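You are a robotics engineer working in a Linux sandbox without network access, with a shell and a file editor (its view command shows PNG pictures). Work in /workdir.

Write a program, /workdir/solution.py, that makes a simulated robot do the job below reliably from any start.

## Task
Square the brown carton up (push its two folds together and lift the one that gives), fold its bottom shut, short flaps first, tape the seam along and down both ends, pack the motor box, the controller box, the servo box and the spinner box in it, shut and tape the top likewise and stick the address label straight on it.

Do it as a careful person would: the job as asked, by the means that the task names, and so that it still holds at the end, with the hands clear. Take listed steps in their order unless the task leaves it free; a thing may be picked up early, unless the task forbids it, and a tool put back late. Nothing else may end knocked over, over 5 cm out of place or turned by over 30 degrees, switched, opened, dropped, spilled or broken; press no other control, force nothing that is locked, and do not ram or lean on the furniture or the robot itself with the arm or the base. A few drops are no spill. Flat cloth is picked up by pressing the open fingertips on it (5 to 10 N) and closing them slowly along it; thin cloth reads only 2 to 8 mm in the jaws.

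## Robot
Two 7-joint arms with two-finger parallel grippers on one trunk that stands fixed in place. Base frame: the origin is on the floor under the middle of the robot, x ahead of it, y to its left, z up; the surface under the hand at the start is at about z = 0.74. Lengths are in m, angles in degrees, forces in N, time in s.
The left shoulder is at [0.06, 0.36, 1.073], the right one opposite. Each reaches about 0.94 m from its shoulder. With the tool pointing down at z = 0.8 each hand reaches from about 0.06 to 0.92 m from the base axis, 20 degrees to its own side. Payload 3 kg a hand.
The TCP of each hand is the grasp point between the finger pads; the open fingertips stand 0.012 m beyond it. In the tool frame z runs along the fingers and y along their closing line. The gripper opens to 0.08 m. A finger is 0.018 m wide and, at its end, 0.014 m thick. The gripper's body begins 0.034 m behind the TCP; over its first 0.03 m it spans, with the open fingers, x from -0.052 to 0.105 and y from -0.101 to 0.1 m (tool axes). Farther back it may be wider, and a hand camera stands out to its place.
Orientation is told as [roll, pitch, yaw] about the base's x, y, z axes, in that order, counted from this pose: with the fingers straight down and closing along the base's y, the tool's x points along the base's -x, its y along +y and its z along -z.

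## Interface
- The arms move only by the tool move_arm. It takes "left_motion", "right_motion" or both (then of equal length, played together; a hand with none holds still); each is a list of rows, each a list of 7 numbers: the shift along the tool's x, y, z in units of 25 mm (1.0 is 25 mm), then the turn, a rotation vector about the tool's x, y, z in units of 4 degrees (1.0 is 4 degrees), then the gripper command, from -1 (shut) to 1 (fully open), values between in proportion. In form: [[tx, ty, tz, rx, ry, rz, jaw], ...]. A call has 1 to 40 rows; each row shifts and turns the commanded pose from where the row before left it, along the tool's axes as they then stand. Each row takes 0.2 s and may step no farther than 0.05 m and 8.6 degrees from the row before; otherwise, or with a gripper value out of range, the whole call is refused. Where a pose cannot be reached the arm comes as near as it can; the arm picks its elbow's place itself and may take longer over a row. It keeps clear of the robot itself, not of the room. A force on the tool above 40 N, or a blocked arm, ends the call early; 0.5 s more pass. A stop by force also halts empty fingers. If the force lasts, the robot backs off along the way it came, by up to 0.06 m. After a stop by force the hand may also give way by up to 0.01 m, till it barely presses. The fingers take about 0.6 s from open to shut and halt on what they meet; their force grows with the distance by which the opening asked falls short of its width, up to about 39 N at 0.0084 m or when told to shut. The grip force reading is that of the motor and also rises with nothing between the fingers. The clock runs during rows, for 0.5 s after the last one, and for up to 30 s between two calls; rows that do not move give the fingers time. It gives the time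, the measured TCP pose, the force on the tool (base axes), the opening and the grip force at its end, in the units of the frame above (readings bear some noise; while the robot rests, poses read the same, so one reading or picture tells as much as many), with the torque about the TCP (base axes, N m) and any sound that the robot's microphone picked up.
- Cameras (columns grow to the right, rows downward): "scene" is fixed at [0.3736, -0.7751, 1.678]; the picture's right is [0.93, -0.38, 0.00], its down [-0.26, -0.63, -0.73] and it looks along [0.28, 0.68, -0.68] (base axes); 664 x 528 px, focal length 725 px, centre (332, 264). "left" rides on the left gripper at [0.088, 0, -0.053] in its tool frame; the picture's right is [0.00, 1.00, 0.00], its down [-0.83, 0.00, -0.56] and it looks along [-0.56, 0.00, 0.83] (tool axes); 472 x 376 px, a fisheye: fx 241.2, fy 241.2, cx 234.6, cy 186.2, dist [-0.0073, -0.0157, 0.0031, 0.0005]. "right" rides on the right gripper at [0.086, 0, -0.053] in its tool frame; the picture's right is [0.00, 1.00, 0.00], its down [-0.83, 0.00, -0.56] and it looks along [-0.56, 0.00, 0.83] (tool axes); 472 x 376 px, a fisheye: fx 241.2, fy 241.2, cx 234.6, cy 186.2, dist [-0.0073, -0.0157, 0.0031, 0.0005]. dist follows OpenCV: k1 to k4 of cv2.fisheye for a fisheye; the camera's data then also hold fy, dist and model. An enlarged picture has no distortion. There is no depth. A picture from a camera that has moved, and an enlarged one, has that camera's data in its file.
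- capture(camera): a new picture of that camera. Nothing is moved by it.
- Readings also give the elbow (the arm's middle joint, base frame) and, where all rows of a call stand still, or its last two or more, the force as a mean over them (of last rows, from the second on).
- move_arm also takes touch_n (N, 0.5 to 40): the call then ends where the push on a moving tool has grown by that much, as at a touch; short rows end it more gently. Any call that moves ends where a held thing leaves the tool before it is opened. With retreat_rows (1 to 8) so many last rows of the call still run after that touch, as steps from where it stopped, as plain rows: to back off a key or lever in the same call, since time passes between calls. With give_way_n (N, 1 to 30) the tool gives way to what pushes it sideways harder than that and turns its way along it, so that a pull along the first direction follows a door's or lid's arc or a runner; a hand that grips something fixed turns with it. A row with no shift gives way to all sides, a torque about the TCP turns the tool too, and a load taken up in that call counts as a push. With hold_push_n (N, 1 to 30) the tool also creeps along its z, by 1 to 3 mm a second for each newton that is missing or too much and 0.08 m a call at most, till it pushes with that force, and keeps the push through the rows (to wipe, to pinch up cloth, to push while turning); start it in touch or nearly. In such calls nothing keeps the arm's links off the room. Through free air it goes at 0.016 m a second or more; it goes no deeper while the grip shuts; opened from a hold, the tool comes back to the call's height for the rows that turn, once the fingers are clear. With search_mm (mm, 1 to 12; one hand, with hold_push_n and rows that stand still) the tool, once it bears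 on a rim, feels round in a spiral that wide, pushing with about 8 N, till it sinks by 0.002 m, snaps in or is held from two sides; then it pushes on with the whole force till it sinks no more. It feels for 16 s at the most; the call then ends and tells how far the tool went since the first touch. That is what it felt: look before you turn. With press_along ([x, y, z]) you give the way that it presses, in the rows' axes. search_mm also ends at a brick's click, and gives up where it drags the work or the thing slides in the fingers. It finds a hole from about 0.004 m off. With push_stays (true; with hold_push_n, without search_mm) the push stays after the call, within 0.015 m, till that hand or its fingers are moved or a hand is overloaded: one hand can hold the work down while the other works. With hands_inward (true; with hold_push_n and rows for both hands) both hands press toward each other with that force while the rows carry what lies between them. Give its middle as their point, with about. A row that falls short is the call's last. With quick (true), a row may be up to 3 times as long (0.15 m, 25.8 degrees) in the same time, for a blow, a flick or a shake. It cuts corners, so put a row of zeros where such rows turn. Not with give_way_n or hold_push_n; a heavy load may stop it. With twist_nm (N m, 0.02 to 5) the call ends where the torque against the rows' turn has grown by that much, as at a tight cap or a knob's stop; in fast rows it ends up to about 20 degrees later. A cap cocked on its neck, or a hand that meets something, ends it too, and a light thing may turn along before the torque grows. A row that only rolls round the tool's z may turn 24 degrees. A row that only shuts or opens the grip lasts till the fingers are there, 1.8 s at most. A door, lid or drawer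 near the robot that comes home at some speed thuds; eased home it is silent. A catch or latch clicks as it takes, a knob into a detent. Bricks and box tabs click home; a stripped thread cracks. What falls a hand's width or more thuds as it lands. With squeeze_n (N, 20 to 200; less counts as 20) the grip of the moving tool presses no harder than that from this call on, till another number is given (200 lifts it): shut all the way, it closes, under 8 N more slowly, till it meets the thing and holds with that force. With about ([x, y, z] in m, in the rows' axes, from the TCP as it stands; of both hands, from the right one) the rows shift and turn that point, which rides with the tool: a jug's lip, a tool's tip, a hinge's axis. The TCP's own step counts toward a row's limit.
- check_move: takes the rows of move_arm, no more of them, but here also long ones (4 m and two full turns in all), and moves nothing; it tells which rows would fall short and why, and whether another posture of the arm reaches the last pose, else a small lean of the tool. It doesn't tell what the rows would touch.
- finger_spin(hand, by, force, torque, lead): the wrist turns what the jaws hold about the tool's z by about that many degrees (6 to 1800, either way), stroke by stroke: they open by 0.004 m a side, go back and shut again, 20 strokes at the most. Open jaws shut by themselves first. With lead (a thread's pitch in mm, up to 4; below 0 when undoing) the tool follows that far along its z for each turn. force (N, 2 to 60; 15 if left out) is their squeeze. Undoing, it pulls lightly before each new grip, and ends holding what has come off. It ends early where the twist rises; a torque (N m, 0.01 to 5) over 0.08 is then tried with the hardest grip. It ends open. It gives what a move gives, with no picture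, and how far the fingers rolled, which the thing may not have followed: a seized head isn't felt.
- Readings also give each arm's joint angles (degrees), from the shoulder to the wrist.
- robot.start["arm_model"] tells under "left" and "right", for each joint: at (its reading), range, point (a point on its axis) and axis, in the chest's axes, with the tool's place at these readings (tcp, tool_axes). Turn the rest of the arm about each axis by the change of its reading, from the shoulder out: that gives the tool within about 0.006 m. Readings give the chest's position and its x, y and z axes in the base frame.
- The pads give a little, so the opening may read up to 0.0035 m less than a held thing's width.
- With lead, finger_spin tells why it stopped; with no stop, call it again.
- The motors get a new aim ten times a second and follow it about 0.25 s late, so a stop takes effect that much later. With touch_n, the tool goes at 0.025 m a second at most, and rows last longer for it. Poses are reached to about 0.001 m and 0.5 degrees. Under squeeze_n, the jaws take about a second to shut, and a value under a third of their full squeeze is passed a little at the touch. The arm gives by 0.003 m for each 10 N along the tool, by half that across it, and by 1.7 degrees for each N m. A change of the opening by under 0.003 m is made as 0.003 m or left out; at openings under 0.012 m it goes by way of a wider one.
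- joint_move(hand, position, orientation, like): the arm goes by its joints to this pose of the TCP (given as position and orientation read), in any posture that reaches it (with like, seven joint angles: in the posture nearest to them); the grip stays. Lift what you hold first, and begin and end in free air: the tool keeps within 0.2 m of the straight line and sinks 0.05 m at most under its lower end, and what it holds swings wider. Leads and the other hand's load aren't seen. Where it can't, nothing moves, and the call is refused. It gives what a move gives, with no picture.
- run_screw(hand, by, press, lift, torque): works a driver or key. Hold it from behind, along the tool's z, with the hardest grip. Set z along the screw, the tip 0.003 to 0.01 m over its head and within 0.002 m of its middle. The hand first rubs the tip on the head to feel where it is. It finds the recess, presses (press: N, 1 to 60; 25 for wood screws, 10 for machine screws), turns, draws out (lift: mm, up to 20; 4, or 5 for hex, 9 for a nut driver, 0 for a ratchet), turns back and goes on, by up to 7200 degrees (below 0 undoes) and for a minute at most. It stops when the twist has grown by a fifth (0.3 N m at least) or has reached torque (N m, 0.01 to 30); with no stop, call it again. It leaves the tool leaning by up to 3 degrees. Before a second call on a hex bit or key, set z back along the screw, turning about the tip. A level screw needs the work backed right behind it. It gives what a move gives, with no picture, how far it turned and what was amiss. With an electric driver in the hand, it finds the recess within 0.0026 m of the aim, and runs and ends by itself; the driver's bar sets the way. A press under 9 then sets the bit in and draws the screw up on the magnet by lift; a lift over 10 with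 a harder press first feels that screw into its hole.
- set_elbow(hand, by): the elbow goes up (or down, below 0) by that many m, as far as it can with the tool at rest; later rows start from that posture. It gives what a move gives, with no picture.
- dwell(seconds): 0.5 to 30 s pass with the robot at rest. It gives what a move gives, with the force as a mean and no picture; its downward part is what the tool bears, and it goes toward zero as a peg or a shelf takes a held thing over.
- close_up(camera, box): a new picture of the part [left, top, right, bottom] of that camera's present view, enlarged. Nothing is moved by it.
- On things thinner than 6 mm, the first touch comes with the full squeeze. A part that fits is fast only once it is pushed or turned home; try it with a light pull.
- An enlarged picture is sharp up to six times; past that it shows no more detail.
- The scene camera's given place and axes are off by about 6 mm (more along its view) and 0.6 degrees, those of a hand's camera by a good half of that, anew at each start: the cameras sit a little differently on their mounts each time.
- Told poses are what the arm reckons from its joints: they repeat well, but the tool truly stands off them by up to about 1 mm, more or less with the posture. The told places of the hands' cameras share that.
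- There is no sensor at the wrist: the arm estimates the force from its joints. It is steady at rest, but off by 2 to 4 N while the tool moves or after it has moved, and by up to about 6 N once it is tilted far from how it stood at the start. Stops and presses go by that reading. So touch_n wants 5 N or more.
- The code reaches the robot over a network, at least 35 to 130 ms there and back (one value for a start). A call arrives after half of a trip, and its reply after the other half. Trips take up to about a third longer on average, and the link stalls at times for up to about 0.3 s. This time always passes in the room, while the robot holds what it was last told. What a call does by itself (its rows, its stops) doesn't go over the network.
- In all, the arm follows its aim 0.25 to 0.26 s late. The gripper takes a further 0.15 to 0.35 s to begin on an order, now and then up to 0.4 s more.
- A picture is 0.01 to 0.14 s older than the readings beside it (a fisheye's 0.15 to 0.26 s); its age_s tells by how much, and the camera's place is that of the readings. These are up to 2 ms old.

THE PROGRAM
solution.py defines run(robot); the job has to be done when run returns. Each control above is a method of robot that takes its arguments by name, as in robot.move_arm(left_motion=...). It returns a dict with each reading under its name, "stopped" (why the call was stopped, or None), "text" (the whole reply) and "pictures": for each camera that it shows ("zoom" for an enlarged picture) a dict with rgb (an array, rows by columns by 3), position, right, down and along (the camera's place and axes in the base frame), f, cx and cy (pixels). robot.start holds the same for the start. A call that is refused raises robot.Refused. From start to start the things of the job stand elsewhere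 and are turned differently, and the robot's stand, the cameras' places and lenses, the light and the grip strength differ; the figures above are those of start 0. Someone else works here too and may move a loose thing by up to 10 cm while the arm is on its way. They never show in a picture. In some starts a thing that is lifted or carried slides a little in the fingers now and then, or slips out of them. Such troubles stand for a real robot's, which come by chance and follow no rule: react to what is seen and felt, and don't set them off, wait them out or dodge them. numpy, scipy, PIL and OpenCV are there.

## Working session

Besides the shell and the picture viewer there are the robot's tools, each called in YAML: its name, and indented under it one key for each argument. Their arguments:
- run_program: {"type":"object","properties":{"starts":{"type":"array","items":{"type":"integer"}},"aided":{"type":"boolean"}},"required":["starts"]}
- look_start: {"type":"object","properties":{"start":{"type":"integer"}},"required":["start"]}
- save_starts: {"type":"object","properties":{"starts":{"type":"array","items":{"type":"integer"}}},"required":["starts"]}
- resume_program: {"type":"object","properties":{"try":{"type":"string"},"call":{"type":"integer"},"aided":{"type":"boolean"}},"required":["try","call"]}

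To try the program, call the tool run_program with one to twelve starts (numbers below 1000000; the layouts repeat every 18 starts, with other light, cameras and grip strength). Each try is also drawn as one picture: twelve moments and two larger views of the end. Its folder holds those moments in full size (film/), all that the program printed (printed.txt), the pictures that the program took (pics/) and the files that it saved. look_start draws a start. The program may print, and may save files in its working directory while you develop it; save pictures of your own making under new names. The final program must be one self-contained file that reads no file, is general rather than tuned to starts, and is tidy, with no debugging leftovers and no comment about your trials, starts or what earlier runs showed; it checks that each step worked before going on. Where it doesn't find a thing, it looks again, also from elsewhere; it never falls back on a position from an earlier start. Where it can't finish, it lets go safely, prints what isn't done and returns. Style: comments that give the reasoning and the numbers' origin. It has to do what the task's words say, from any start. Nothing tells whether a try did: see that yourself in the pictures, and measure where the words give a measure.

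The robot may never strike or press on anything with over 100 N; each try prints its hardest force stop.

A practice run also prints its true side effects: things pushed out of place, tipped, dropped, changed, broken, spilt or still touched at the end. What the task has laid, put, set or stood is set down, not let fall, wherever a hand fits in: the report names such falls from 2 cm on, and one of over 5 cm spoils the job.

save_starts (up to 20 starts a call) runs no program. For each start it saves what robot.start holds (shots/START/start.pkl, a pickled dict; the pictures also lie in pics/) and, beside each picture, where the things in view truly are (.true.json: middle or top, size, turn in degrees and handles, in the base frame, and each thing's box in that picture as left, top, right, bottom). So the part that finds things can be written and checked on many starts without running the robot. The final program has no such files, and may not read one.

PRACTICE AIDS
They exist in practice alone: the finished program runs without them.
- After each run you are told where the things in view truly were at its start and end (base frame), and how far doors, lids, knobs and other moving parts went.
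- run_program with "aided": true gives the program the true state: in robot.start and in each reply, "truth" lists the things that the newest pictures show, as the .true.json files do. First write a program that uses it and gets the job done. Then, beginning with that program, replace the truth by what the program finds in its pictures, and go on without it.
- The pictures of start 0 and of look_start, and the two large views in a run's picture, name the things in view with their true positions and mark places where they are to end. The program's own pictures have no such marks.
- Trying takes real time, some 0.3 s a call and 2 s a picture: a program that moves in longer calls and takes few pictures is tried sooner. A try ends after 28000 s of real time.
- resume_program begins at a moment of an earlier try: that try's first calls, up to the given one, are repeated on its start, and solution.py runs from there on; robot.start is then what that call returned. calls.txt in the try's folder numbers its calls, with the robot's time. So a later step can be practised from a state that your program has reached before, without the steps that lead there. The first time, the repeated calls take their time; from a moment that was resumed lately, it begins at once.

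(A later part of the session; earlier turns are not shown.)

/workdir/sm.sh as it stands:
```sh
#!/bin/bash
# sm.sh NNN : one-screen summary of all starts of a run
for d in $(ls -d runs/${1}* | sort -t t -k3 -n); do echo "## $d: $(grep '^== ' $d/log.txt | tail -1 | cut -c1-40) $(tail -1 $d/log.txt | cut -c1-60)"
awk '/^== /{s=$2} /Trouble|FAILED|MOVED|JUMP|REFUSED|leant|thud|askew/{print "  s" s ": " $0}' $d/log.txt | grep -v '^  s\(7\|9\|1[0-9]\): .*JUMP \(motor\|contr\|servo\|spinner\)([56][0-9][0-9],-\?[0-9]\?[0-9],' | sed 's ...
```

run_program:
  starts: [12,13,14,15,16,17,0,7,8,10]
  aided: true

```text
start 12: the program ran to its end; ended at 679 s after 541 calls; force stops 0; side effects: none; picture: runs/081_start12/film.png
truly, at the start (base frame, m): brown carton middle [0.555, -0.025, 0.742], turned -111.0 degrees; motor box middle [0.578, 0.208, 0.759], turned -134.0 degrees; brown carton inside top [0.516, -0.01, 0.818], turned -111.0 degrees; controller box middle [0.512, 0.376, 0.752], turned 104.0 degrees; servo box middle [0.688, 0.221, 0.755], turned 179.0 degrees; spinner box middle [0.673, 0.346, 0.76], turned -2.0 degrees; address label middle [0.895, 0.254, 0.815], turned -74.0 degrees; brown carton back bottom flap middle [0.422, -0.135, 0.751], turned to 0.0 degrees (shut 90.0, open 0.0); brown carton front bottom flap middle [0.475, 0.005, 0.742], turned to 0.0 degrees (shut 90.0, open 0.0); brown carton left bottom flap middle [0.491, 0.037, 0.748], turned to 0.0 degrees (shut 90.0, open 0.0); brown carton right bottom flap middle [0.413, -0.169, 0.744], turned to -0.0 degrees (shut 90.0, open 0.0); brown carton back wall middle [0.503, -0.165, 0.751], turned to 178.0 degrees (shut 90.0, open 0.0); brown carton left wall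 middle [0.568, 0.008, 0.748], turned to 2.0 degrees (shut 90.0, open 0.0); brown carton right wall middle [0.49, -0.199, 0.744], turned to 2.0 degrees (shut 90.0, open 0.0); brown carton back top flap middle [0.584, -0.196, 0.751], turned to 0.0 degrees (shut 90.0, open 0.0); brown carton left top flap middle [0.645, -0.021, 0.748], turned to 0.0 degrees (shut 90.0, open 0.0)
truly, at the end (base frame, m): brown carton middle [0.583, -0.088, 0.864], turned -2.0 degrees; motor box middle [0.545, 0.243, 0.759], turned -134.0 degrees; brown carton inside top [0.587, -0.011, 0.906], turned -2.0 degrees; controller box middle [0.512, 0.376, 0.752], turned 104.0 degrees; servo box middle [0.694, 0.242, 0.755], turned 179.0 degrees; spinner box middle [0.673, 0.346, 0.76], turned -2.0 degrees; address label middle [0.895, 0.254, 0.815], turned -74.0 degrees; brown carton front bottom flap middle [0.585, -0.057, 0.935], turned to 53.5 degrees (shut 90.0, open 0.0); brown carton back bottom flap middle [0.593, 0.035, 0.935], turned to 53.5 degrees (shut 90.0, open 0.0); brown carton back wall middle [0.594, 0.066, 0.864], turned to 91.7 degrees (shut 90.0, open 0.0); brown carton left bottom flap middle [0.514, -0.009, 0.901], turned to 100.4 degrees (shut 90.0, open 0.0); red tape gun middle [0.617, -0.371, 0.769], turned 1.0 degrees; brown carton left wall middle [0.477, -0.006, 0.864], turned to 88.3 degrees (shut 90.0, open 0.0); brown carton front top flap middle [0.583, -0.087, 0.778], turned to 0.8 degrees (shut 90.0, open 0.0); brown carton right bottom flap middle [0.663, -0.013, 0.901], turned to 100.7 degrees (shut 90.0, open 0.0); brown carton back top flap middle [0.594, 0.065, 0.778], turned to 0.9 degrees (shut 90.0, open 0.0)
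truly, parts that move: brown carton back bottom flap turns from 90 (shut) to 0 (open) degrees: 0 at the start, -0.3 to 90.7 on the way, 53.5 at the end; brown carton front bottom flap turns from 90 (shut) to 0 (open) degrees: 0 at the start, 0 to 90.7 on the way, 53.5 at the end; brown carton left bottom flap turns from 90 (shut) to 0 (open) degrees: 0 at the start, 0 to 172 on the way, 100.4 at the end; brown carton right bottom flap turns from 90 (shut) to 0 (open) degrees: -0 at the start, -0 to 172 on the way, 100.7 at the end; brown carton back wall turns from 90 (shut) to 0 (open) degrees: 178 at the start, 45 to 178 on the way, 91.7 at the end; brown carton left wall turns from 90 (shut) to 0 (open) degrees: 2 at the start, 2 to 135 on the way, 88.3 at the end; brown carton right wall turns from 90 (shut) to 0 (open) degrees: 2 at the start, 2 to 135 on the way, 88.3 at the end; brown carton back top flap turns from 90 (shut) to 0 (open) degrees: 0 at the start, 0 to 1.7 on the way, 0.9 at the end

start 13: the program ran to its end; ended at 917 s after 642 calls; force stops 1, the hardest at 48 N; side effects: none; picture: runs/081_start13/film.png
truly, at the start (base frame, m): brown carton middle [0.707, -0.029, 0.742], turned -98.0 degrees; motor box middle [0.718, 0.164, 0.759], turned -77.0 degrees; brown carton inside top [0.666, -0.023, 0.818], turned -98.0 degrees; controller box middle [0.767, 0.252, 0.752], turned 82.0 degrees; servo box middle [0.524, 0.128, 0.755], turned -22.0 degrees; spinner box middle [0.565, 0.222, 0.76], turned 37.0 degrees; address label middle [0.919, 0.304, 0.815], turned -96.0 degrees; brown carton back bottom flap middle [0.6, -0.165, 0.751], turned to 0.0 degrees (shut 90.0, open 0.0); brown carton right bottom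 flap middle [0.599, -0.2, 0.744], turned to -0.0 degrees (shut 90.0, open 0.0); brown carton back wall middle [0.686, -0.177, 0.751], turned to 178.0 degrees (shut 90.0, open 0.0); brown carton front bottom flap middle [0.622, -0.016, 0.742], turned to 0.0 degrees (shut 90.0, open 0.0); brown carton right wall middle [0.681, -0.212, 0.744], turned to 2.0 degrees (shut 90.0, open 0.0); brown carton left bottom flap middle [0.631, 0.018, 0.748], turned to 0.0 degrees (shut 90.0, open 0.0); brown carton left wall middle [0.712, 0.006, 0.748], turned to 2.0 degrees (shut 90.0, open 0.0); brown carton back top flap middle [0.771, -0.19, 0.751], turned to 0.0 degrees (shut 90.0, open 0.0); brown carton right top flap middle [0.762, -0.224, 0.744], turned to -0.0 degrees (shut 90.0, open 0.0)
truly, at the end (base frame, m): motor box middle [0.718, 0.164, 0.759], turned -77.0 degrees; brown carton inside top [0.365, 0.197, 0.818], turned -114.0 degrees; controller box middle [0.767, 0.252, 0.752], turned 82.0 degrees; servo box middle [0.534, 0.279, 0.755], turned -14.0 degrees; spinner box middle [0.582, 0.239, 0.76], turned 17.0 degrees; address label middle [0.919, 0.304, 0.815], turned -96.0 degrees; brown carton left wall middle [0.424, 0.225, 0.788], turned to 35.1 degrees (shut 90.0, open 0.0); brown carton left bottom flap middle [0.349, 0.259, 0.788], turned to 0.0 degrees (shut 90.0, open 0.0); brown carton left top flap middle [0.499, 0.191, 0.788], turned to 0.4 degrees (shut 90.0, open 0.0); brown carton back wall middle [0.354, 0.067, 0.832], turned to 144.9 degrees (shut 90.0, open 0.0); brown carton back bottom flap middle [0.275, 0.103, 0.832], turned to 0.0 degrees (shut 90.0, open 0.0); brown carton front bottom flap middle [0.325, 0.215, 0.742], turned to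 0.3 degrees (shut 90.0, open 0.0); brown carton back top flap middle [0.432, 0.032, 0.832], turned to 0.0 degrees (shut 90.0, open 0.0); brown carton front top flap middle [0.482, 0.144, 0.742], turned to 0.4 degrees (shut 90.0, open 0.0); brown carton right top flap middle [0.409, -0.012, 0.785], turned to -0.0 degrees (shut 90.0, open 0.0)
truly, parts that move: brown carton back bottom flap turns from 90 (shut) to 0 (open) degrees: 0 at the start, 0 to 0 on the way, 0 at the end; brown carton right bottom flap turns from 90 (shut) to 0 (open) degrees: -0 at the start, -0 to -0 on the way, 0 at the end; brown carton back wall turns from 90 (shut) to 0 (open) degrees: 178 at the start, 73.8 to 178 on the way, 144.9 at the end; brown carton front bottom flap turns from 90 (shut) to 0 (open) degrees: 0 at the start, 0 to 0.3 on the way, 0.3 at the end; brown carton right wall turns from 90 (shut) to 0 (open) degrees: 2 at the start, 2 to 106.2 on the way, 35.1 at the end; brown carton left bottom flap turns from 90 (shut) to 0 (open) degrees: 0 at the start, 0 to 0 on the way, 0 at the end; brown carton left wall turns from 90 (shut) to 0 (open) degrees: 2 at the start, 2 to 106.2 on the way, 35.1 at the end; brown carton back top flap turns from 90 (shut) to 0 (open) degrees: 0 at the start, 0 to 0 on the way, 0 at the end

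start 14: the program ran to its end; ended at 1142 s after 734 calls; force stops 0; side effects: none; picture: runs/081_start14/film.png
truly, at the start (base frame, m): brown carton middle [0.672, 0.077, 0.742], turned -86.0 degrees; motor box middle [0.55, 0.272, 0.759], turned 37.0 degrees; brown carton inside top [0.63, 0.074, 0.818], turned -86.0 degrees; controller box middle [0.723, 0.495, 0.752], turned 178.0 degrees; servo box middle [0.719, 0.271, 0.755], turned -77.0 degrees; spinner box middle [0.611, 0.389, 0.76], turned 150.0 degrees; address label middle [0.822, 0.368, 0.815], turned -100.0 degrees; brown carton back bottom flap middle [0.596, -0.078, 0.751], turned to 0.0 degrees (shut 90.0, open 0.0); brown carton back wall middle [0.682, -0.072, 0.751], turned to 178.0 degrees (shut 90.0, open 0.0); brown carton back top flap middle [0.768, -0.067, 0.751], turned to 0.0 degrees (shut 90.0, open 0.0); red tape gun middle [0.738, -0.27, 0.769], turned 0.0 degrees; brown carton front bottom flap middle [0.586, 0.071, 0.742], turned to 0.0 degrees (shut 90.0, open 0.0); brown carton left bottom flap middle [0.587, 0.106, 0.748], turned to 0.0 degrees (shut 90.0, open 0.0); brown carton left wall middle [0.669, 0.112, 0.748], turned to 2.0 degrees (shut 90.0, open 0.0); leaflet middle [0.907, 0.061, 0.873], turned -89.0 degrees; brown carton front top flap middle [0.758, 0.083, 0.742], turned to 0.0 degrees (shut 90.0, open 0.0)
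truly, at the end (base frame, m): brown carton middle [0.572, -0.077, 0.79], turned 178.0 degrees; motor box middle [0.575, 0.031, 0.763], turned 178.0 degrees; controller box middle [0.575, 0.025, 0.794], turned 178.0 degrees; servo box middle [0.572, -0.051, 0.759], turned 88.0 degrees; spinner box middle [0.572, -0.05, 0.794], turned -92.0 degrees; address label middle [0.577, 0.039, 0.84], turned -92.0 degrees; brown carton front top flap middle [0.574, -0.039, 0.838], turned to 90.6 degrees (shut 90.0, open 0.0); brown carton back top flap middle [0.574, 0.038, 0.838], turned to 90.6 degrees (shut 90.0, open 0.0); brown carton back wall middle [0.576, 0.077, 0.79], turned to 90.8 degrees (shut 90.0, open 0.0); brown carton right top flap middle [0.5, 0.003, 0.83], turned to 96.0 degrees (shut 90.0, open 0.0)
truly, parts that move: brown carton back bottom flap turns from 90 (shut) to 0 (open) degrees: 0 at the start, 0 to 90.9 on the way, 90 at the end; brown carton back wall turns from 90 (shut) to 0 (open) degrees: 178 at the start, 45 to 178 on the way, 90.8 at the end; brown carton back top flap turns from 90 (shut) to 0 (open) degrees: 0 at the start, -136.6 to 90.7 on the way, 90.6 at the end; brown carton front bottom flap turns from 90 (shut) to 0 (open) degrees: 0 at the start, 0 to 90.9 on the way, 90.2 at the end; brown carton left bottom flap turns from 90 (shut) to 0 (open) degrees: 0 at the start, 0 to 172 on the way, 96.1 at the end; brown carton left wall turns from 90 (shut) to 0 (open) degrees: 2 at the start, 2 to 135 on the way, 89.2 at the end; brown carton front top flap turns from 90 (shut) to 0 (open) degrees: 0 at the start, -136.1 to 90.9 on the way, 90.6 at the end; brown carton left top flap turns from 90 (shut) to 0 (open) degrees: 0 at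 the start, 0 to 172 on the way, 100 at the end

start 15: the program ran to its end; ended at 1151 s after 722 calls; force stops 1, the hardest at 40 N; side effects: none; picture: runs/081_start15/film.png
truly, at the start (base frame, m): brown carton middle [0.557, -0.014, 0.742], turned -97.0 degrees; motor box middle [0.553, 0.176, 0.759], turned 133.0 degrees; brown carton inside top [0.515, -0.009, 0.818], turned -97.0 degrees; controller box middle [0.615, 0.366, 0.752], turned 172.0 degrees; servo box middle [0.74, 0.17, 0.755], turned 126.0 degrees; spinner box middle [0.753, 0.278, 0.76], turned 90.0 degrees; address label middle [0.868, 0.314, 0.815], turned -92.0 degrees; brown carton back wall middle [0.538, -0.163, 0.751], turned to 178.0 degrees (shut 90.0, open 0.0); brown carton back top flap middle [0.624, -0.174, 0.751], turned to 0.0 degrees (shut 90.0, open 0.0); brown carton back bottom flap middle [0.452, -0.152, 0.751], turned to 0.0 degrees (shut 90.0, open 0.0); brown carton front top flap middle [0.643, -0.025, 0.742], turned to 0.0 degrees (shut 90.0, open 0.0); brown carton left wall middle [0.561, 0.021, 0.748], turned to 2.0 degrees (shut 90.0, open 0.0); brown carton front bottom flap middle [0.471, -0.003, 0.742], turned to 0.0 degrees (shut 90.0, open 0.0); brown carton left top flap middle [0.643, 0.01, 0.748], turned to 0.0 degrees (shut 90.0, open 0.0); brown carton left bottom flap middle [0.48, 0.031, 0.748], turned to 0.0 degrees (shut 90.0, open 0.0); red tape gun middle [0.641, -0.413, 0.769], turned 35.0 degrees
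truly, at the end (base frame, m): brown carton middle [0.596, -0.099, 0.79], turned 175.0 degrees; motor box middle [0.603, 0.007, 0.762], turned -5.0 degrees; controller box middle [0.603, 0.005, 0.793], turned 175.0 degrees; servo box middle [0.594, -0.073, 0.758], turned 84.0 degrees; spinner box middle [0.595, -0.069, 0.793], turned -5.0 degrees; address label middle [0.604, 0.014, 0.84], turned -95.0 degrees; red tape gun middle [0.642, -0.411, 0.769], turned 36.0 degrees; brown carton front top flap middle [0.599, -0.061, 0.838], turned to 90.5 degrees (shut 90.0, open 0.0); brown carton right top flap middle [0.526, -0.014, 0.828], turned to 99.6 degrees (shut 90.0, open 0.0); brown carton back top flap middle [0.601, 0.016, 0.838], turned to 90.5 degrees (shut 90.0, open 0.0); brown carton back wall middle [0.605, 0.054, 0.79], turned to 92.1 degrees (shut 90.0, open 0.0); brown carton right wall middle [0.489, -0.012, 0.79], turned to 87.9 degrees (shut 90.0, open 0.0)
truly, parts that move: brown carton back wall turns from 90 (shut) to 0 (open) degrees: 178 at the start, 45 to 178 on the way, 92.1 at the end; brown carton back top flap turns from 90 (shut) to 0 (open) degrees: 0 at the start, -138.8 to 90.6 on the way, 90.5 at the end; brown carton back bottom flap turns from 90 (shut) to 0 (open) degrees: 0 at the start, -0.3 to 90.7 on the way, 90 at the end; brown carton front top flap turns from 90 (shut) to 0 (open) degrees: 0 at the start, -138 to 90.6 on the way, 90.5 at the end; brown carton left wall turns from 90 (shut) to 0 (open) degrees: 2 at the start, 2 to 135 on the way, 87.9 at the end; brown carton front bottom flap turns from 90 (shut) to 0 (open) degrees: 0 at the start, 0 to 90.7 on the way, 90 at the end; brown carton left top flap turns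 from 90 (shut) to 0 (open) degrees: 0 at the start, 0 to 170.3 on the way, 98.8 at the end; brown carton left bottom flap turns from 90 (shut) to 0 (open) degrees: 0 at the start, 0 to 172 on the way, 96.6 at the end

start 16: the program ran to its end; ended at 1092 s after 719 calls; force stops 0; side effects: none; picture: runs/081_start16/film.png
truly, at the start (base frame, m): brown carton middle [0.699, -0.028, 0.742], turned -81.0 degrees; motor box middle [0.685, 0.172, 0.759], turned -168.0 degrees; brown carton inside top [0.658, -0.035, 0.818], turned -81.0 degrees; controller box middle [0.633, 0.344, 0.752], turned -90.0 degrees; servo box middle [0.788, 0.208, 0.755], turned -105.0 degrees; spinner box middle [0.863, 0.402, 0.76], turned 163.0 degrees; address label middle [0.934, 0.237, 0.815], turned -65.0 degrees; brown carton back bottom flap middle [0.639, -0.19, 0.751], turned to 0.0 degrees (shut 90.0, open 0.0); brown carton front bottom flap middle [0.614, -0.042, 0.742], turned to 0.0 degrees (shut 90.0, open 0.0); brown carton left bottom flap middle [0.612, -0.007, 0.748], turned to 0.0 degrees (shut 90.0, open 0.0); brown carton back wall middle [0.724, -0.176, 0.751], turned to 178.0 degrees (shut 90.0, open 0.0); brown carton left wall middle [0.694, 0.007, 0.748], turned to 2.0 degrees (shut 90.0, open 0.0); brown carton back top flap middle [0.809, -0.162, 0.751], turned to 0.0 degrees (shut 90.0, open 0.0); brown carton front top flap middle [0.785, -0.014, 0.742], turned to 0.0 degrees (shut 90.0, open 0.0); brown carton left top flap middle [0.775, 0.02, 0.748], turned to 0.0 degrees (shut 90.0, open 0.0)
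truly, at the end (base frame, m): brown carton middle [0.61, -0.093, 0.79], turned 176.0 degrees; motor box middle [0.616, 0.015, 0.763], turned -4.0 degrees; controller box middle [0.616, 0.01, 0.794], turned -4.0 degrees; servo box middle [0.61, -0.067, 0.759], turned 86.0 degrees; spinner box middle [0.61, -0.065, 0.793], turned -5.0 degrees; address label middle [0.619, 0.026, 0.84], turned -95.0 degrees; brown carton front top flap middle [0.613, -0.055, 0.838], turned to 90.6 degrees (shut 90.0, open 0.0); brown carton right top flap middle [0.54, -0.009, 0.828], turned to 98.7 degrees (shut 90.0, open 0.0); brown carton back top flap middle [0.614, 0.023, 0.838], turned to 90.6 degrees (shut 90.0, open 0.0); brown carton back wall middle [0.617, 0.061, 0.79], turned to 91.7 degrees (shut 90.0, open 0.0)
truly, parts that move: brown carton back bottom flap turns from 90 (shut) to 0 (open) degrees: 0 at the start, -0.3 to 90.7 on the way, 90 at the end; brown carton front bottom flap turns from 90 (shut) to 0 (open) degrees: 0 at the start, 0 to 90.7 on the way, 90 at the end; brown carton left bottom flap turns from 90 (shut) to 0 (open) degrees: 0 at the start, 0 to 171.3 on the way, 95.4 at the end; brown carton back wall turns from 90 (shut) to 0 (open) degrees: 178 at the start, 45 to 178 on the way, 91.7 at the end; brown carton left wall turns from 90 (shut) to 0 (open) degrees: 2 at the start, 2 to 135.1 on the way, 88.3 at the end; brown carton back top flap turns from 90 (shut) to 0 (open) degrees: 0 at the start, -136 to 90.6 on the way, 90.6 at the end; brown carton front top flap turns from 90 (shut) to 0 (open) degrees: 0 at the start, -137.4 to 90.7 on the way, 90.6 at the end; brown carton left top flap turns from 90 (shut) to 0 (open) degrees: 0 at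 the start, 0 to 172 on the way, 100 at the end

start 17: the program ran to its end; ended at 1098 s after 675 calls; force stops 0; side effects: none; picture: runs/081_start17/film.png
truly, at the start (base frame, m): brown carton middle [0.593, 0.048, 0.742], turned -72.0 degrees; motor box middle [0.538, 0.244, 0.759], turned -178.0 degrees; brown carton inside top [0.553, 0.035, 0.818], turned -72.0 degrees; controller box middle [0.748, 0.262, 0.752], turned 102.0 degrees; servo box middle [0.483, 0.365, 0.755], turned 113.0 degrees; spinner box middle [0.701, 0.409, 0.76], turned 132.0 degrees; address label middle [0.87, 0.296, 0.815], turned -60.0 degrees; brown carton back wall middle [0.64, -0.094, 0.751], turned to 178.0 degrees (shut 90.0, open 0.0); brown carton back bottom flap middle [0.558, -0.121, 0.751], turned to 0.0 degrees (shut 90.0, open 0.0); brown carton front bottom flap middle [0.511, 0.021, 0.742], turned to 0.0 degrees (shut 90.0, open 0.0); brown carton left wall middle [0.582, 0.081, 0.748], turned to 2.0 degrees (shut 90.0, open 0.0); brown carton right wall middle [0.651, -0.128, 0.744], turned to 2.0 degrees (shut 90.0, open 0.0); brown carton left bottom flap middle [0.503, 0.055, 0.748], turned to 0.0 degrees (shut 90.0, open 0.0); brown carton right bottom flap middle [0.572, -0.154, 0.744], turned to -0.0 degrees (shut 90.0, open 0.0); brown carton back top flap middle [0.722, -0.067, 0.751], turned to 0.0 degrees (shut 90.0, open 0.0); brown carton front top flap middle [0.675, 0.075, 0.742], turned to 0.0 degrees (shut 90.0, open 0.0)
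truly, at the end (base frame, m): brown carton middle [0.589, -0.073, 0.79], turned 178.0 degrees; motor box middle [0.59, 0.036, 0.762], turned -1.0 degrees; controller box middle [0.589, 0.031, 0.793], turned 178.0 degrees; servo box middle [0.587, -0.046, 0.758], turned -93.0 degrees; spinner box middle [0.587, -0.047, 0.793], turned 177.0 degrees; address label middle [0.59, 0.042, 0.84], turned -92.0 degrees; brown carton back top flap middle [0.588, 0.042, 0.838], turned to 90.5 degrees (shut 90.0, open 0.0); brown carton front top flap middle [0.59, -0.035, 0.838], turned to 90.5 degrees (shut 90.0, open 0.0); brown carton back wall middle [0.589, 0.081, 0.79], turned to 92.2 degrees (shut 90.0, open 0.0); brown carton right top flap middle [0.515, 0.008, 0.828], turned to 98.9 degrees (shut 90.0, open 0.0); red tape gun middle [0.695, -0.349, 0.769], turned -5.0 degrees; brown carton right wall middle [0.477, 0.008, 0.79], turned to 87.8 degrees (shut 90.0, open 0.0)
truly, parts that move: brown carton back wall turns from 90 (shut) to 0 (open) degrees: 178 at the start, 45 to 178 on the way, 92.2 at the end; brown carton back bottom flap turns from 90 (shut) to 0 (open) degrees: 0 at the start, -0.2 to 90.7 on the way, 90 at the end; brown carton front bottom flap turns from 90 (shut) to 0 (open) degrees: 0 at the start, 0 to 90.6 on the way, 90 at the end; brown carton left wall turns from 90 (shut) to 0 (open) degrees: 2 at the start, 2 to 135 on the way, 87.8 at the end; brown carton right wall turns from 90 (shut) to 0 (open) degrees: 2 at the start, 2 to 135 on the way, 87.8 at the end; brown carton left bottom flap turns from 90 (shut) to 0 (open) degrees: 0 at the start, 0 to 171 on the way, 95.6 at the end; brown carton right bottom flap turns from 90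 (shut) to 0 (open) degrees: -0 at the start, -0 to 172 on the way, 96.6 at the end; brown carton back top flap turns from 90 (shut) to 0 (open) degrees: 0 at the start, -137.4 to 90.6 on the way, 90.5 at the end

start 0: the program ran to its end; ended at 1237 s after 814 calls; force stops 0; side effects: none; picture: runs/081_start0/film.png
truly, at the start (base frame, m): brown carton middle [0.661, -0.049, 0.742], turned 121.0 degrees; motor box middle [0.622, 0.332, 0.759], turned -71.0 degrees; brown carton inside top [0.697, -0.027, 0.818], turned 121.0 degrees; controller box middle [0.751, 0.358, 0.752], turned 114.0 degrees; servo box middle [0.784, 0.177, 0.755], turned 156.0 degrees; spinner box middle [0.814, 0.092, 0.76], turned 107.0 degrees; address label middle [0.888, 0.305, 0.815], turned -100.0 degrees; brown carton left top flap middle [0.608, -0.122, 0.748], turned to 0.0 degrees (shut 90.0, open 0.0); brown carton front top flap middle [0.587, -0.094, 0.742], turned to 0.0 degrees (shut 90.0, open 0.0); brown carton left wall middle [0.679, -0.079, 0.748], turned to 2.0 degrees (shut 90.0, open 0.0); brown carton back top flap middle [0.509, 0.034, 0.751], turned to 0.0 degrees (shut 90.0, open 0.0); brown carton left bottom flap middle [0.75, -0.037, 0.748], turned to 0.0 degrees (shut 90.0, open 0.0); brown carton front bottom flap middle [0.735, -0.004, 0.742], turned to 0.0 degrees (shut 90.0, open 0.0); brown carton back wall middle [0.583, 0.079, 0.751], turned to 178.0 degrees (shut 90.0, open 0.0); brown carton right top flap middle [0.494, 0.066, 0.744], turned to -0.0 degrees (shut 90.0, open 0.0); red tape gun middle [0.62, -0.385, 0.769], turned -1.0 degrees
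truly, at the end (base frame, m): brown carton middle [0.615, -0.067, 0.79], turned 180.0 degrees; motor box middle [0.612, 0.039, 0.762], turned 0.0 degrees; controller box middle [0.612, 0.037, 0.793], turned -180.0 degrees; servo box middle [0.613, -0.04, 0.759], turned -90.0 degrees; spinner box middle [0.612, -0.041, 0.794], turned 179.0 degrees; address label middle [0.615, 0.05, 0.84], turned -90.0 degrees; red tape gun middle [0.623, -0.387, 0.769], turned -1.0 degrees; brown carton back top flap middle [0.609, 0.048, 0.838], turned to 90.4 degrees (shut 90.0, open 0.0); brown carton back wall middle [0.609, 0.087, 0.79], turned to 92.6 degrees (shut 90.0, open 0.0); brown carton right top flap middle [0.538, 0.012, 0.829], turned to 97.8 degrees (shut 90.0, open 0.0); brown carton front top flap middle [0.615, -0.029, 0.838], turned to 90.4 degrees (shut 90.0, open 0.0); brown carton right wall middle [0.501, 0.01, 0.79], turned to 87.4 degrees (shut 90.0, open 0.0)
truly, parts that move: brown carton left top flap turns from 90 (shut) to 0 (open) degrees: 0 at the start, 0 to 170.1 on the way, 98.2 at the end; brown carton front top flap turns from 90 (shut) to 0 (open) degrees: 0 at the start, -138.5 to 90.5 on the way, 90.4 at the end; brown carton left wall turns from 90 (shut) to 0 (open) degrees: 2 at the start, 2 to 135 on the way, 87.4 at the end; brown carton back top flap turns from 90 (shut) to 0 (open) degrees: 0 at the start, -137.7 to 90.5 on the way, 90.4 at the end; brown carton left bottom flap turns from 90 (shut) to 0 (open) degrees: 0 at the start, 0 to 172 on the way, 96.5 at the end; brown carton front bottom flap turns from 90 (shut) to 0 (open) degrees: 0 at the start, 0 to 90.6 on the way, 90 at the end; brown carton back wall turns from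 90 (shut) to 0 (open) degrees: 178 at the start, 45 to 178 on the way, 92.6 at the end; brown carton right top flap turns from 90 (shut) to 0 (open) degrees: -0 at the start, -0 to 169 on the way, 97.8 at the end

start 7: the program ran to its end; ended at 1221 s after 809 calls; force stops 0; side effects: none; picture: runs/081_start7/film.png
truly, at the start (base frame, m): motor box middle [0.69, 0.205, 0.759], turned -90.0 degrees; brown carton inside top [0.62, 0.046, 0.818], turned -170.0 degrees; controller box middle [0.503, 0.197, 0.752], turned -101.0 degrees; servo box middle [0.79, 0.185, 0.755], turned -85.0 degrees; spinner box middle [0.775, 0.323, 0.76], turned 117.0 degrees; address label middle [0.881, 0.315, 0.815], turned -71.0 degrees; brown carton left top flap middle [0.677, -0.07, 0.748], turned to 0.0 degrees (shut 90.0, open 0.0); brown carton front top flap middle [0.643, -0.08, 0.742], turned to 0.0 degrees (shut 90.0, open 0.0); brown carton left wall middle [0.662, 0.011, 0.748], turned to 2.0 degrees (shut 90.0, open 0.0); brown carton back top flap middle [0.496, -0.107, 0.751], turned to 0.0 degrees (shut 90.0, open 0.0); brown carton back wall middle [0.48, -0.022, 0.751], turned to 178.0 degrees (shut 90.0, open 0.0); brown carton left bottom flap middle [0.648, 0.092, 0.748], turned to 0.0 degrees (shut 90.0, open 0.0); brown carton front bottom flap middle [0.612, 0.09, 0.742], turned to 0.0 degrees (shut 90.0, open 0.0); red tape gun middle [0.749, -0.397, 0.769], turned 3.0 degrees; brown carton back bottom flap middle [0.465, 0.063, 0.751], turned to 0.0 degrees (shut 90.0, open 0.0); leaflet middle [0.983, 0.01, 0.873], turned -92.0 degrees
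truly, at the end (base frame, m): brown carton middle [0.604, -0.075, 0.79], turned 177.0 degrees; motor box middle [0.607, 0.032, 0.763], turned 177.0 degrees; controller box middle [0.608, 0.029, 0.794], turned -3.0 degrees; servo box middle [0.603, -0.048, 0.759], turned -93.0 degrees; spinner box middle [0.604, -0.05, 0.794], turned -3.0 degrees; address label middle [0.609, 0.041, 0.84], turned -92.0 degrees; brown carton back top flap middle [0.605, 0.041, 0.838], turned to 90.6 degrees (shut 90.0, open 0.0); brown carton front top flap middle [0.606, -0.037, 0.838], turned to 90.6 degrees (shut 90.0, open 0.0); brown carton back wall middle [0.607, 0.079, 0.79], turned to 91.6 degrees (shut 90.0, open 0.0); brown carton right top flap middle [0.531, 0.006, 0.828], turned to 99.8 degrees (shut 90.0, open 0.0); brown carton right wall middle [0.494, 0.007, 0.79], turned to 88.4 degrees (shut 90.0, open 0.0)
truly, parts that move: brown carton left top flap turns from 90 (shut) to 0 (open) degrees: 0 at the start, 0 to 172 on the way, 99.7 at the end; brown carton front top flap turns from 90 (shut) to 0 (open) degrees: 0 at the start, -136.2 to 90.7 on the way, 90.6 at the end; brown carton left wall turns from 90 (shut) to 0 (open) degrees: 2 at the start, 2 to 135 on the way, 88.4 at the end; brown carton back top flap turns from 90 (shut) to 0 (open) degrees: 0 at the start, -138.6 to 90.7 on the way, 90.6 at the end; brown carton back wall turns from 90 (shut) to 0 (open) degrees: 178 at the start, 45 to 178 on the way, 91.6 at the end; brown carton left bottom flap turns from 90 (shut) to 0 (open) degrees: 0 at the start, 0 to 171.3 on the way, 95.5 at the end; brown carton front bottom flap turns from 90 (shut) to 0 (open) degrees: 0 at the start, 0 to 90.7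 on the way, 90.1 at the end; brown carton back bottom flap turns from 90 (shut) to 0 (open) degrees: 0 at the start, -0.4 to 90.8 on the way, 90 at the end

start 8: the program ran to its end; ended at 1194 s after 761 calls; force stops 0; side effects: none; picture: runs/081_start8/film.png
truly, at the start (base frame, m): brown carton middle [0.654, 0.02, 0.742], turned -85.0 degrees; motor box middle [0.651, 0.214, 0.759], turned -144.0 degrees; brown carton inside top [0.612, 0.017, 0.818], turned -85.0 degrees; controller box middle [0.634, 0.334, 0.752], turned 117.0 degrees; servo box middle [0.609, 0.429, 0.755], turned 112.0 degrees; spinner box middle [0.778, 0.22, 0.76], turned 163.0 degrees; address label middle [0.782, 0.378, 0.815], turned -103.0 degrees; brown carton front bottom flap middle [0.568, 0.013, 0.742], turned to 0.0 degrees (shut 90.0, open 0.0); brown carton back bottom flap middle [0.58, -0.136, 0.751], turned to 0.0 degrees (shut 90.0, open 0.0); brown carton left bottom flap middle [0.569, 0.049, 0.748], turned to 0.0 degrees (shut 90.0, open 0.0); brown carton right bottom flap middle [0.587, -0.171, 0.744], turned to -0.0 degrees (shut 90.0, open 0.0); brown carton back wall middle [0.666, -0.129, 0.751], turned to 178.0 degrees (shut 90.0, open 0.0); brown carton left wall middle [0.651, 0.055, 0.748], turned to 2.0 degrees (shut 90.0, open 0.0); brown carton left top flap middle [0.733, 0.062, 0.748], turned to 0.0 degrees (shut 90.0, open 0.0); brown carton front top flap middle [0.74, 0.027, 0.742], turned to 0.0 degrees (shut 90.0, open 0.0); red tape gun middle [0.6, -0.31, 0.769], turned -2.0 degrees
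truly, at the end (base frame, m): brown carton middle [0.61, -0.061, 0.79], turned 177.0 degrees; motor box middle [0.614, 0.048, 0.763], turned -3.0 degrees; controller box middle [0.615, 0.042, 0.794], turned 176.0 degrees; servo box middle [0.61, -0.034, 0.759], turned -93.0 degrees; spinner box middle [0.61, -0.035, 0.794], turned -3.0 degrees; address label middle [0.617, 0.055, 0.84], turned -93.0 degrees; red tape gun middle [0.605, -0.309, 0.769], turned -2.0 degrees; brown carton back top flap middle [0.613, 0.054, 0.838], turned to 90.6 degrees (shut 90.0, open 0.0); brown carton right top flap middle [0.538, 0.021, 0.828], turned to 98.6 degrees (shut 90.0, open 0.0); brown carton back wall middle [0.615, 0.092, 0.79], turned to 91.5 degrees (shut 90.0, open 0.0); brown carton front top flap middle [0.612, -0.023, 0.838], turned to 90.6 degrees (shut 90.0, open 0.0); brown carton right wall middle [0.501, 0.022, 0.79], turned to 88.5 degrees (shut 90.0, open 0.0)
truly, parts that move: brown carton front bottom flap turns from 90 (shut) to 0 (open) degrees: 0 at the start, 0 to 90.9 on the way, 90.1 at the end; brown carton back bottom flap turns from 90 (shut) to 0 (open) degrees: 0 at the start, -0.1 to 90.7 on the way, 90 at the end; brown carton left bottom flap turns from 90 (shut) to 0 (open) degrees: 0 at the start, 0 to 172 on the way, 96.5 at the end; brown carton right bottom flap turns from 90 (shut) to 0 (open) degrees: -0 at the start, -0 to 168.7 on the way, 94 at the end; brown carton back wall turns from 90 (shut) to 0 (open) degrees: 178 at the start, 45 to 178 on the way, 91.5 at the end; brown carton left wall turns from 90 (shut) to 0 (open) degrees: 2 at the start, 2 to 135 on the way, 88.5 at the end; brown carton left top flap turns from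 90 (shut) to 0 (open) degrees: 0 at the start, 0 to 172 on the way, 100.1 at the end; brown carton front top flap turns from 90 (shut) to 0 (open) degrees: 0 at the start, -138 to 90.7 on the way, 90.6 at the end

start 10: the program ran to its end; ended at 1283 s after 782 calls; force stops 0; side effects: none; picture: runs/081_start10/film.png
truly, at the start (base frame, m): motor box middle [0.611, 0.221, 0.759], turned -107.0 degrees; brown carton inside top [0.636, 0.031, 0.818], turned -176.0 degrees; controller box middle [0.599, 0.335, 0.752], turned 40.0 degrees; servo box middle [0.8, 0.154, 0.755], turned -154.0 degrees; spinner box middle [0.782, 0.277, 0.76], turned 1.0 degrees; address label middle [0.86, 0.276, 0.815], turned -88.0 degrees; brown carton left top flap middle [0.68, -0.091, 0.748], turned to 0.0 degrees (shut 90.0, open 0.0); brown carton front top flap middle [0.645, -0.097, 0.742], turned to 0.0 degrees (shut 90.0, open 0.0); red tape gun middle [0.63, -0.302, 0.769], turned -2.0 degrees; brown carton left wall middle [0.674, -0.009, 0.748], turned to 2.0 degrees (shut 90.0, open 0.0); brown carton back top flap middle [0.496, -0.108, 0.751], turned to 0.0 degrees (shut 90.0, open 0.0); brown carton right top flap middle [0.46, -0.107, 0.744], turned to -0.0 degrees (shut 90.0, open 0.0); brown carton back wall middle [0.49, -0.022, 0.751], turned to 178.0 degrees (shut 90.0, open 0.0); leaflet middle [0.943, -0.129, 0.873], turned -90.0 degrees; brown carton left bottom flap middle [0.668, 0.073, 0.748], turned to 0.0 degrees (shut 90.0, open 0.0); brown carton front bottom flap middle [0.633, 0.075, 0.742], turned to 0.0 degrees (shut 90.0, open 0.0)
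truly, at the end (base frame, m): brown carton middle [0.61, -0.073, 0.79], turned 178.0 degrees; motor box middle [0.613, 0.036, 0.762], turned -3.0 degrees; controller box middle [0.612, 0.031, 0.793], turned 178.0 degrees; servo box middle [0.608, -0.046, 0.758], turned -92.0 degrees; spinner box middle [0.609, -0.047, 0.793], turned -93.0 degrees; address label middle [0.613, 0.043, 0.84], turned -92.0 degrees; red tape gun middle [0.634, -0.3, 0.769], turned -2.0 degrees; brown carton back top flap middle [0.61, 0.043, 0.838], turned to 90.6 degrees (shut 90.0, open 0.0); brown carton front top flap middle [0.612, -0.034, 0.838], turned to 90.5 degrees (shut 90.0, open 0.0); brown carton back wall middle [0.612, 0.081, 0.79], turned to 92.0 degrees (shut 90.0, open 0.0); brown carton right top flap middle [0.537, 0.008, 0.828], turned to 100.0 degrees (shut 90.0, open 0.0); brown carton right wall middle [0.499, 0.009, 0.79], turned to 88.0 degrees (shut 90.0, open 0.0)
truly, parts that move: brown carton left top flap turns from 90 (shut) to 0 (open) degrees: 0 at the start, 0 to 172 on the way, 100.4 at the end; brown carton front top flap turns from 90 (shut) to 0 (open) degrees: 0 at the start, -135.6 to 90.7 on the way, 90.5 at the end; brown carton left wall turns from 90 (shut) to 0 (open) degrees: 2 at the start, 2 to 135 on the way, 88 at the end; brown carton back top flap turns from 90 (shut) to 0 (open) degrees: 0 at the start, -138.1 to 90.6 on the way, 90.6 at the end; brown carton right top flap turns from 90 (shut) to 0 (open) degrees: -0 at the start, -0 to 172 on the way, 100 at the end; brown carton back wall turns from 90 (shut) to 0 (open) degrees: 178 at the start, 45 to 178 on the way, 92 at the end; brown carton left bottom flap turns from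 90 (shut) to 0 (open) degrees: 0 at the start, 0 to 172 on the way, 96.7 at the end; brown carton front bottom flap turns from 90 (shut) to 0 (open) degrees: 0 at the start, 0 to 90.8 on the way, 90 at the end
```

```bash
cd /workdir; N=10 ./sm.sh 081
```

```text
## runs/081_start0: == 20 take the hands clear (after call 8 END 814 1237.0 real 736
  s18: Trouble: the label is not on the carton.
## runs/081_start7: == 20 take the hands clear (after call 8 END 809 1221.3 real 694
  s9: MOVED? left green
  s9: Trouble: the motor box has been moved.
  s11: MOVED? left blue
  s11: Trouble: the servo box has been moved.
## runs/081_start8: == 20 take the hands clear (after call 7 END 761 1193.8 real 1853
  s11: MOVED? left blue
  s11: Trouble: the servo box has been moved.
## runs/081_start10: == 20 take the hands clear (after call 7 END 782 1283.0 real 721
  s12: MOVED? left red
  s12: Trouble: the spinner box has been moved.
## runs/081_start12: == 5 fold the bottom's long flaps (after END 541 678.6 real 398
  s5: Trouble: the carton is not to be found as it was left.
  s5: FAILED Trouble('6 attempts have failed') 
## runs/081_start13: == 2 stand it up (after call 332, t=486. END 642 916.7 real 507
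  s1: [123]m L 404,167,922 F0,0,-1 w30 STOP  13 (left hand): the arm was blocked| lw=91
  s1: Trouble:  13 (left hand): the arm was blocked
  s1: [124]m R 440,-130,987 F-1,-2,-2 w80  the left forearm leant on something, up to 12 N | lt=1 lw=42 servo(523,133,755,y-20,t0)
  s1: [125]m L 403,167,924 F-0,1,1 w30 STOP  2 (left hand): the arm was blocked (forearm on something outside)| 
  s1: MOVED? right card
  s1: Trouble: the flat carton does not follow the hand.
  s1: [287]m L 411,187,947 F-1,1,-1 w30 STOP  13 (left hand): the arm was blocked (forearm on something outside)| lw=68 C=432,-6,742,y-86,t0 servo(523
  s1: Trouble:  13 (left hand): the arm was blocked (forearm on something outside)
  s1: [288]m R 439,-136,978 F-1,-1,-1 w80  the left forearm leant on something, up to 10 N | lw=44
  s1: [289]m L 410,186,952 F0,0,0 w30 STOP  2 (left hand): the arm was blocked (forearm on something outside)| 
## runs/081_start14: == 20 take the hands clear (after call 7 END 734 1142.1 real 669
  s11: MOVED? left blue
  s11: Trouble: the servo box has been moved.
## runs/081_start15: == 20 take the hands clear (after call 7 END 722 1151.1 real 665
  s4: Trouble:  39 (left hand): the force on the tool passed its limit at 40 N (the readings are from after the stop)
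## runs/081_start16: == 20 take the hands clear (after call 7 END 719 1091.7 real 631
## runs/081_start17: == 20 take the hands clear (after call 6 END 675 1098.2 real 606
```

```bash
cd /workdir && echo "--- 12"; sed -n '/^== 5/,/^== 6/p' runs/081_start12/log.txt | grep -v '^  \[[0-9]*\][jd].*| $' | cut -c1-170 | head -24; echo "--- 13"; grep '^wall' runs/081_start13/log.txt | head -1;  sed -n '/^== 1/,/^== 2/p' runs/081_start13/log.txt | grep -B8 -A2 -m1 'was blocked' | cut -c1-250; echo '--- 15'; sed -n '/^== 4/,/^== 5/p' runs/081_start15/log.txt | grep -B9 -A2 -m1 'passed its limit' | cut -c1-200; echo '--- 11';  sed -n '/^== 4/,/^== 5/p' runs/077_start11/log.txt | grep -B6 -A1 'STOP.*passed its limit' | cut -c1-200
```

```text
--- 12
== 5 fold the bottom's long flaps (after call 206, t=291.0, real 181)
  [213]m L 596,142,1088 F1,3,-1 w70 R 582,-162,1088 F1,-2,-1 w70  | 
  [214]m L 595,131,958 F-0,2,-2 w70 R 582,-153,958 F-0,-2,-0 w70  | 
  [215]m L 590,33,927 F5,5,10 w70 R 590,-53,926 F-5,-4,10 w70  | kb=91 fb=91 lw=88 C=583,-87,864,y-2,t90
  [216]d  | C=584,-87,864,y-2,t90
  [217]m L 595,141,1078 F0,4,-2 w70 R 582,-162,1077 F-1,-2,-2 w70  | kb=54 kt=1 fb=54 ft=1 C=583,-88,864,y-2,t90
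carton 0.64 [ 0.59  -0.012 -2.457] sh1 [98. 98.] [38. 44.] err 1.4,-0.6,-0.5 true lw88 [101, 100, 54, 54, 0, 0, 1, 1]
carton 0.63 [ 0.59  -0.012 -2.024] sh2 [98. 98.] [43. 42.] err 1.5,-1.1,-0.0 true lw88 [101, 100, 54, 54, 0, 0, 1, 1]
carton 0.30 [ 0.612 -0.031 38.919] sh-6 [98. 98.] [37. 41.] err 23.0,-19.8,40.9 true lw88 [101, 100, 54, 54, 0, 0, 1, 1]
Trouble: the carton is not to be found as it was left.
carton 0.62 [ 0.59  -0.011 -2.519] sh1 [98. 98.] [39. 44.] err 1.4,-0.5,-0.5 true lw88 [101, 100, 54, 54, 0, 0, 1, 1]
carton 0.54 [ 0.59  -0.013 -1.183] sh2 [98. 98.] [0. 0.] err 1.5,-2.5,0.8 true lw88 [101, 100, 54, 54, 0, 0, 1, 1]
carton 0.30 [ 0.611 -0.031 39.608] sh-6 [98. 98.] [37. 40.] err 22.8,-19.9,41.6 true lw88 [101, 100, 54, 54, 0, 0, 1, 1]
Trouble: the carton is not to be found as it was left.
carton 0.62 [ 0.59  -0.011 -2.414] sh1 [98. 98.] [39. 44.] err 1.6,-0.4,-0.4 true lw88 [101, 100, 54, 54, 0, 0, 1, 1]
carton 0.49 [ 0.59  -0.018  1.493] sh4 [98. 98.] [44. 41.] err 1.3,-6.6,3.5 true lw88 [101, 100, 54, 54, 0, 0, 1, 1]
carton 0.30 [ 0.612 -0.031 39.196] sh-6 [98. 98.] [37. 41.] err 23.1,-19.8,41.2 true lw88 [101, 100, 54, 54, 0, 0, 1, 1]
Trouble: the carton is not to be found as it was left.
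carton 0.64 [ 0.59  -0.012 -2.528] sh1 [98. 98.] [38. 44.] err 1.5,-0.6,-0.5 true lw88 [101, 100, 54, 54, 0, 0, 1, 1]
carton 0.51 [ 0.59  -0.018  1.853] sh4 [98. 98.] [45. 41.] err 1.1,-6.7,3.9 true lw88 [101, 100, 54, 54, 0, 0, 1, 1]
carton 0.27 [ 0.605 -0.04  34.075] sh1 [98. 98.] [36. 40.] err 16.4,-29.4,36.1 true lw88 [101, 100, 54, 54, 0, 0, 1, 1]
Trouble: the carton is not to be found as it was left.
carton 0.66 [ 0.59  -0.011 -2.579] sh1 [98. 98.] [38. 44.] err 1.3,-0.3,-0.6 true lw88 [101, 100, 54, 54, 0, 0, 1, 1]
carton 0.58 [ 0.59  -0.014 -0.462] sh3 [98. 98.] [48. 41.] err 1.6,-3.4,1.5 true lw88 [101, 100, 54, 54, 0, 0, 1, 1]
--- 13
wall 0.546
  [116]m L 418,58,768 F-0,0,1 w30 R 461,-312,781 F0,0,1 w80  | 
  [117]m L 418,58,755 F-1,1,2 w30 R 462,-313,769 F0,-2,2 w80  | 
  [118]m L 420,43,754 F-2,19,4 w30 R 460,-297,769 F2,-18,1 w80  | 
  [119]m L 420,42,755 F-4,32,5 w30 R 460,-297,769 F5,-28,1 w80  | 
  [120]m L 420,44,754 F-1,15,1 w30 R 458,-283,825 F-0,-16,3 w80  | lw=24
squeeze 15.684845404106841 29.915993465444036 0.014538210908056669
  [121]m L 420,47,756 F-2,12,-0 w30 R 445,-165,911 F-1,-8,20 w80  | lw=86
  [122]m L 418,61,758 F-1,7,0 w30 R 441,-132,912 F-1,-4,19 w80  | lw=100
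[123]m L 404,167,922 F0,0,-1 w30 q-100,21,122,159,-21,30,-42 STOP stopped in row 13 (left hand): the arm was blocked; the commanded pose is now the measured one the left forearm leant on something, up to 19 N | lw=91
Trouble: stopped in row 13 (left hand): the arm was blocked; the commanded pose is now the measured one.
[124]m R 440,-130,987 F-1,-2,-2 w80  the left forearm leant on something, up to 12 N | lt=1 lw=42 servo(523,133,755,y-20,t0)
--- 15
spot servo box 0.99 [  0.74    0.169 305.812] err 0.4,-0.5,-0.2
  [179]j L 740,157,872 F1,-1,-1 w57 q17,41,-0,87,0,51,16  | 
  [180]m L 740,158,872 F0,-1,0 w14  | 
  [181]d  | 
  [183]m L 740,158,802 F1,-1,1 w14  | 
  [184]m L 740,158,785 F2,-0,1 w14  | 
  [185]m L 740,158,782 F1,-1,1 w14  | 
  [186]m L 740,158,782 F-1,0,4 w14  | 
  [187]m L 740,158,782 F-2,0,6 w14  | 
[188]m L 682,290,782 F-1,-1,1 w14 q7,39,-1,109,1,33,6 STOP stopped in row 39 (left hand): the force on the tool passed its limit at 40 N (the readings are from after the stop); the commanded pose is n
Trouble: stopped in row 39 (left hand): the force on the tool passed its limit at 40 N (the readings are from after the stop); the commanded pose is now the measured one.
  [189]m L 682,290,980 F1,0,-0 w14  | 
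--- 11
  [222]d  | 
  [224]m L 532,235,811 F-0,-1,1 w57  | 
  [225]m L 531,235,793 F-0,-0,0 w57  | 
  [226]m L 531,235,791 F0,0,1 w57  | 
  [227]m L 531,235,790 F0,1,2 w57  | 
  [228]m L 531,235,790 F-1,1,5 w57  | 
[229]m L 548,243,790 F0,-1,2 w57 q13,24,1,136,-1,20,-51 STOP stopped in row 6 (left hand): the force on the tool passed its limit at 40 N (the readings are from after the stop); the commanded pose is 
Trouble: stopped in row 6 (left hand): the force on the tool passed its limit at 40 N (the readings are from after the stop); the commanded pose is now the measured one.
--
  [244]d  | 
  [246]m L 545,240,810 F-1,-1,1 w57  | 
  [247]m L 545,239,793 F0,-1,0 w57  | 
  [248]m L 545,239,790 F-0,-0,-1 w57  | 
  [249]m L 545,239,790 F-2,0,4 w57  | 
  [250]m L 545,239,790 F-3,0,6 w57  | 
[251]m L 552,243,790 F1,-1,0 w57 q12,24,1,135,-2,21,-51 STOP stopped in row 3 (left hand): the force on the tool passed its limit at 40 N (the readings are from after the stop); the commanded pose is 
Trouble: stopped in row 3 (left hand): the force on the tool passed its limit at 40 N (the readings are from after the stop); the commanded pose is now the measured one.
```

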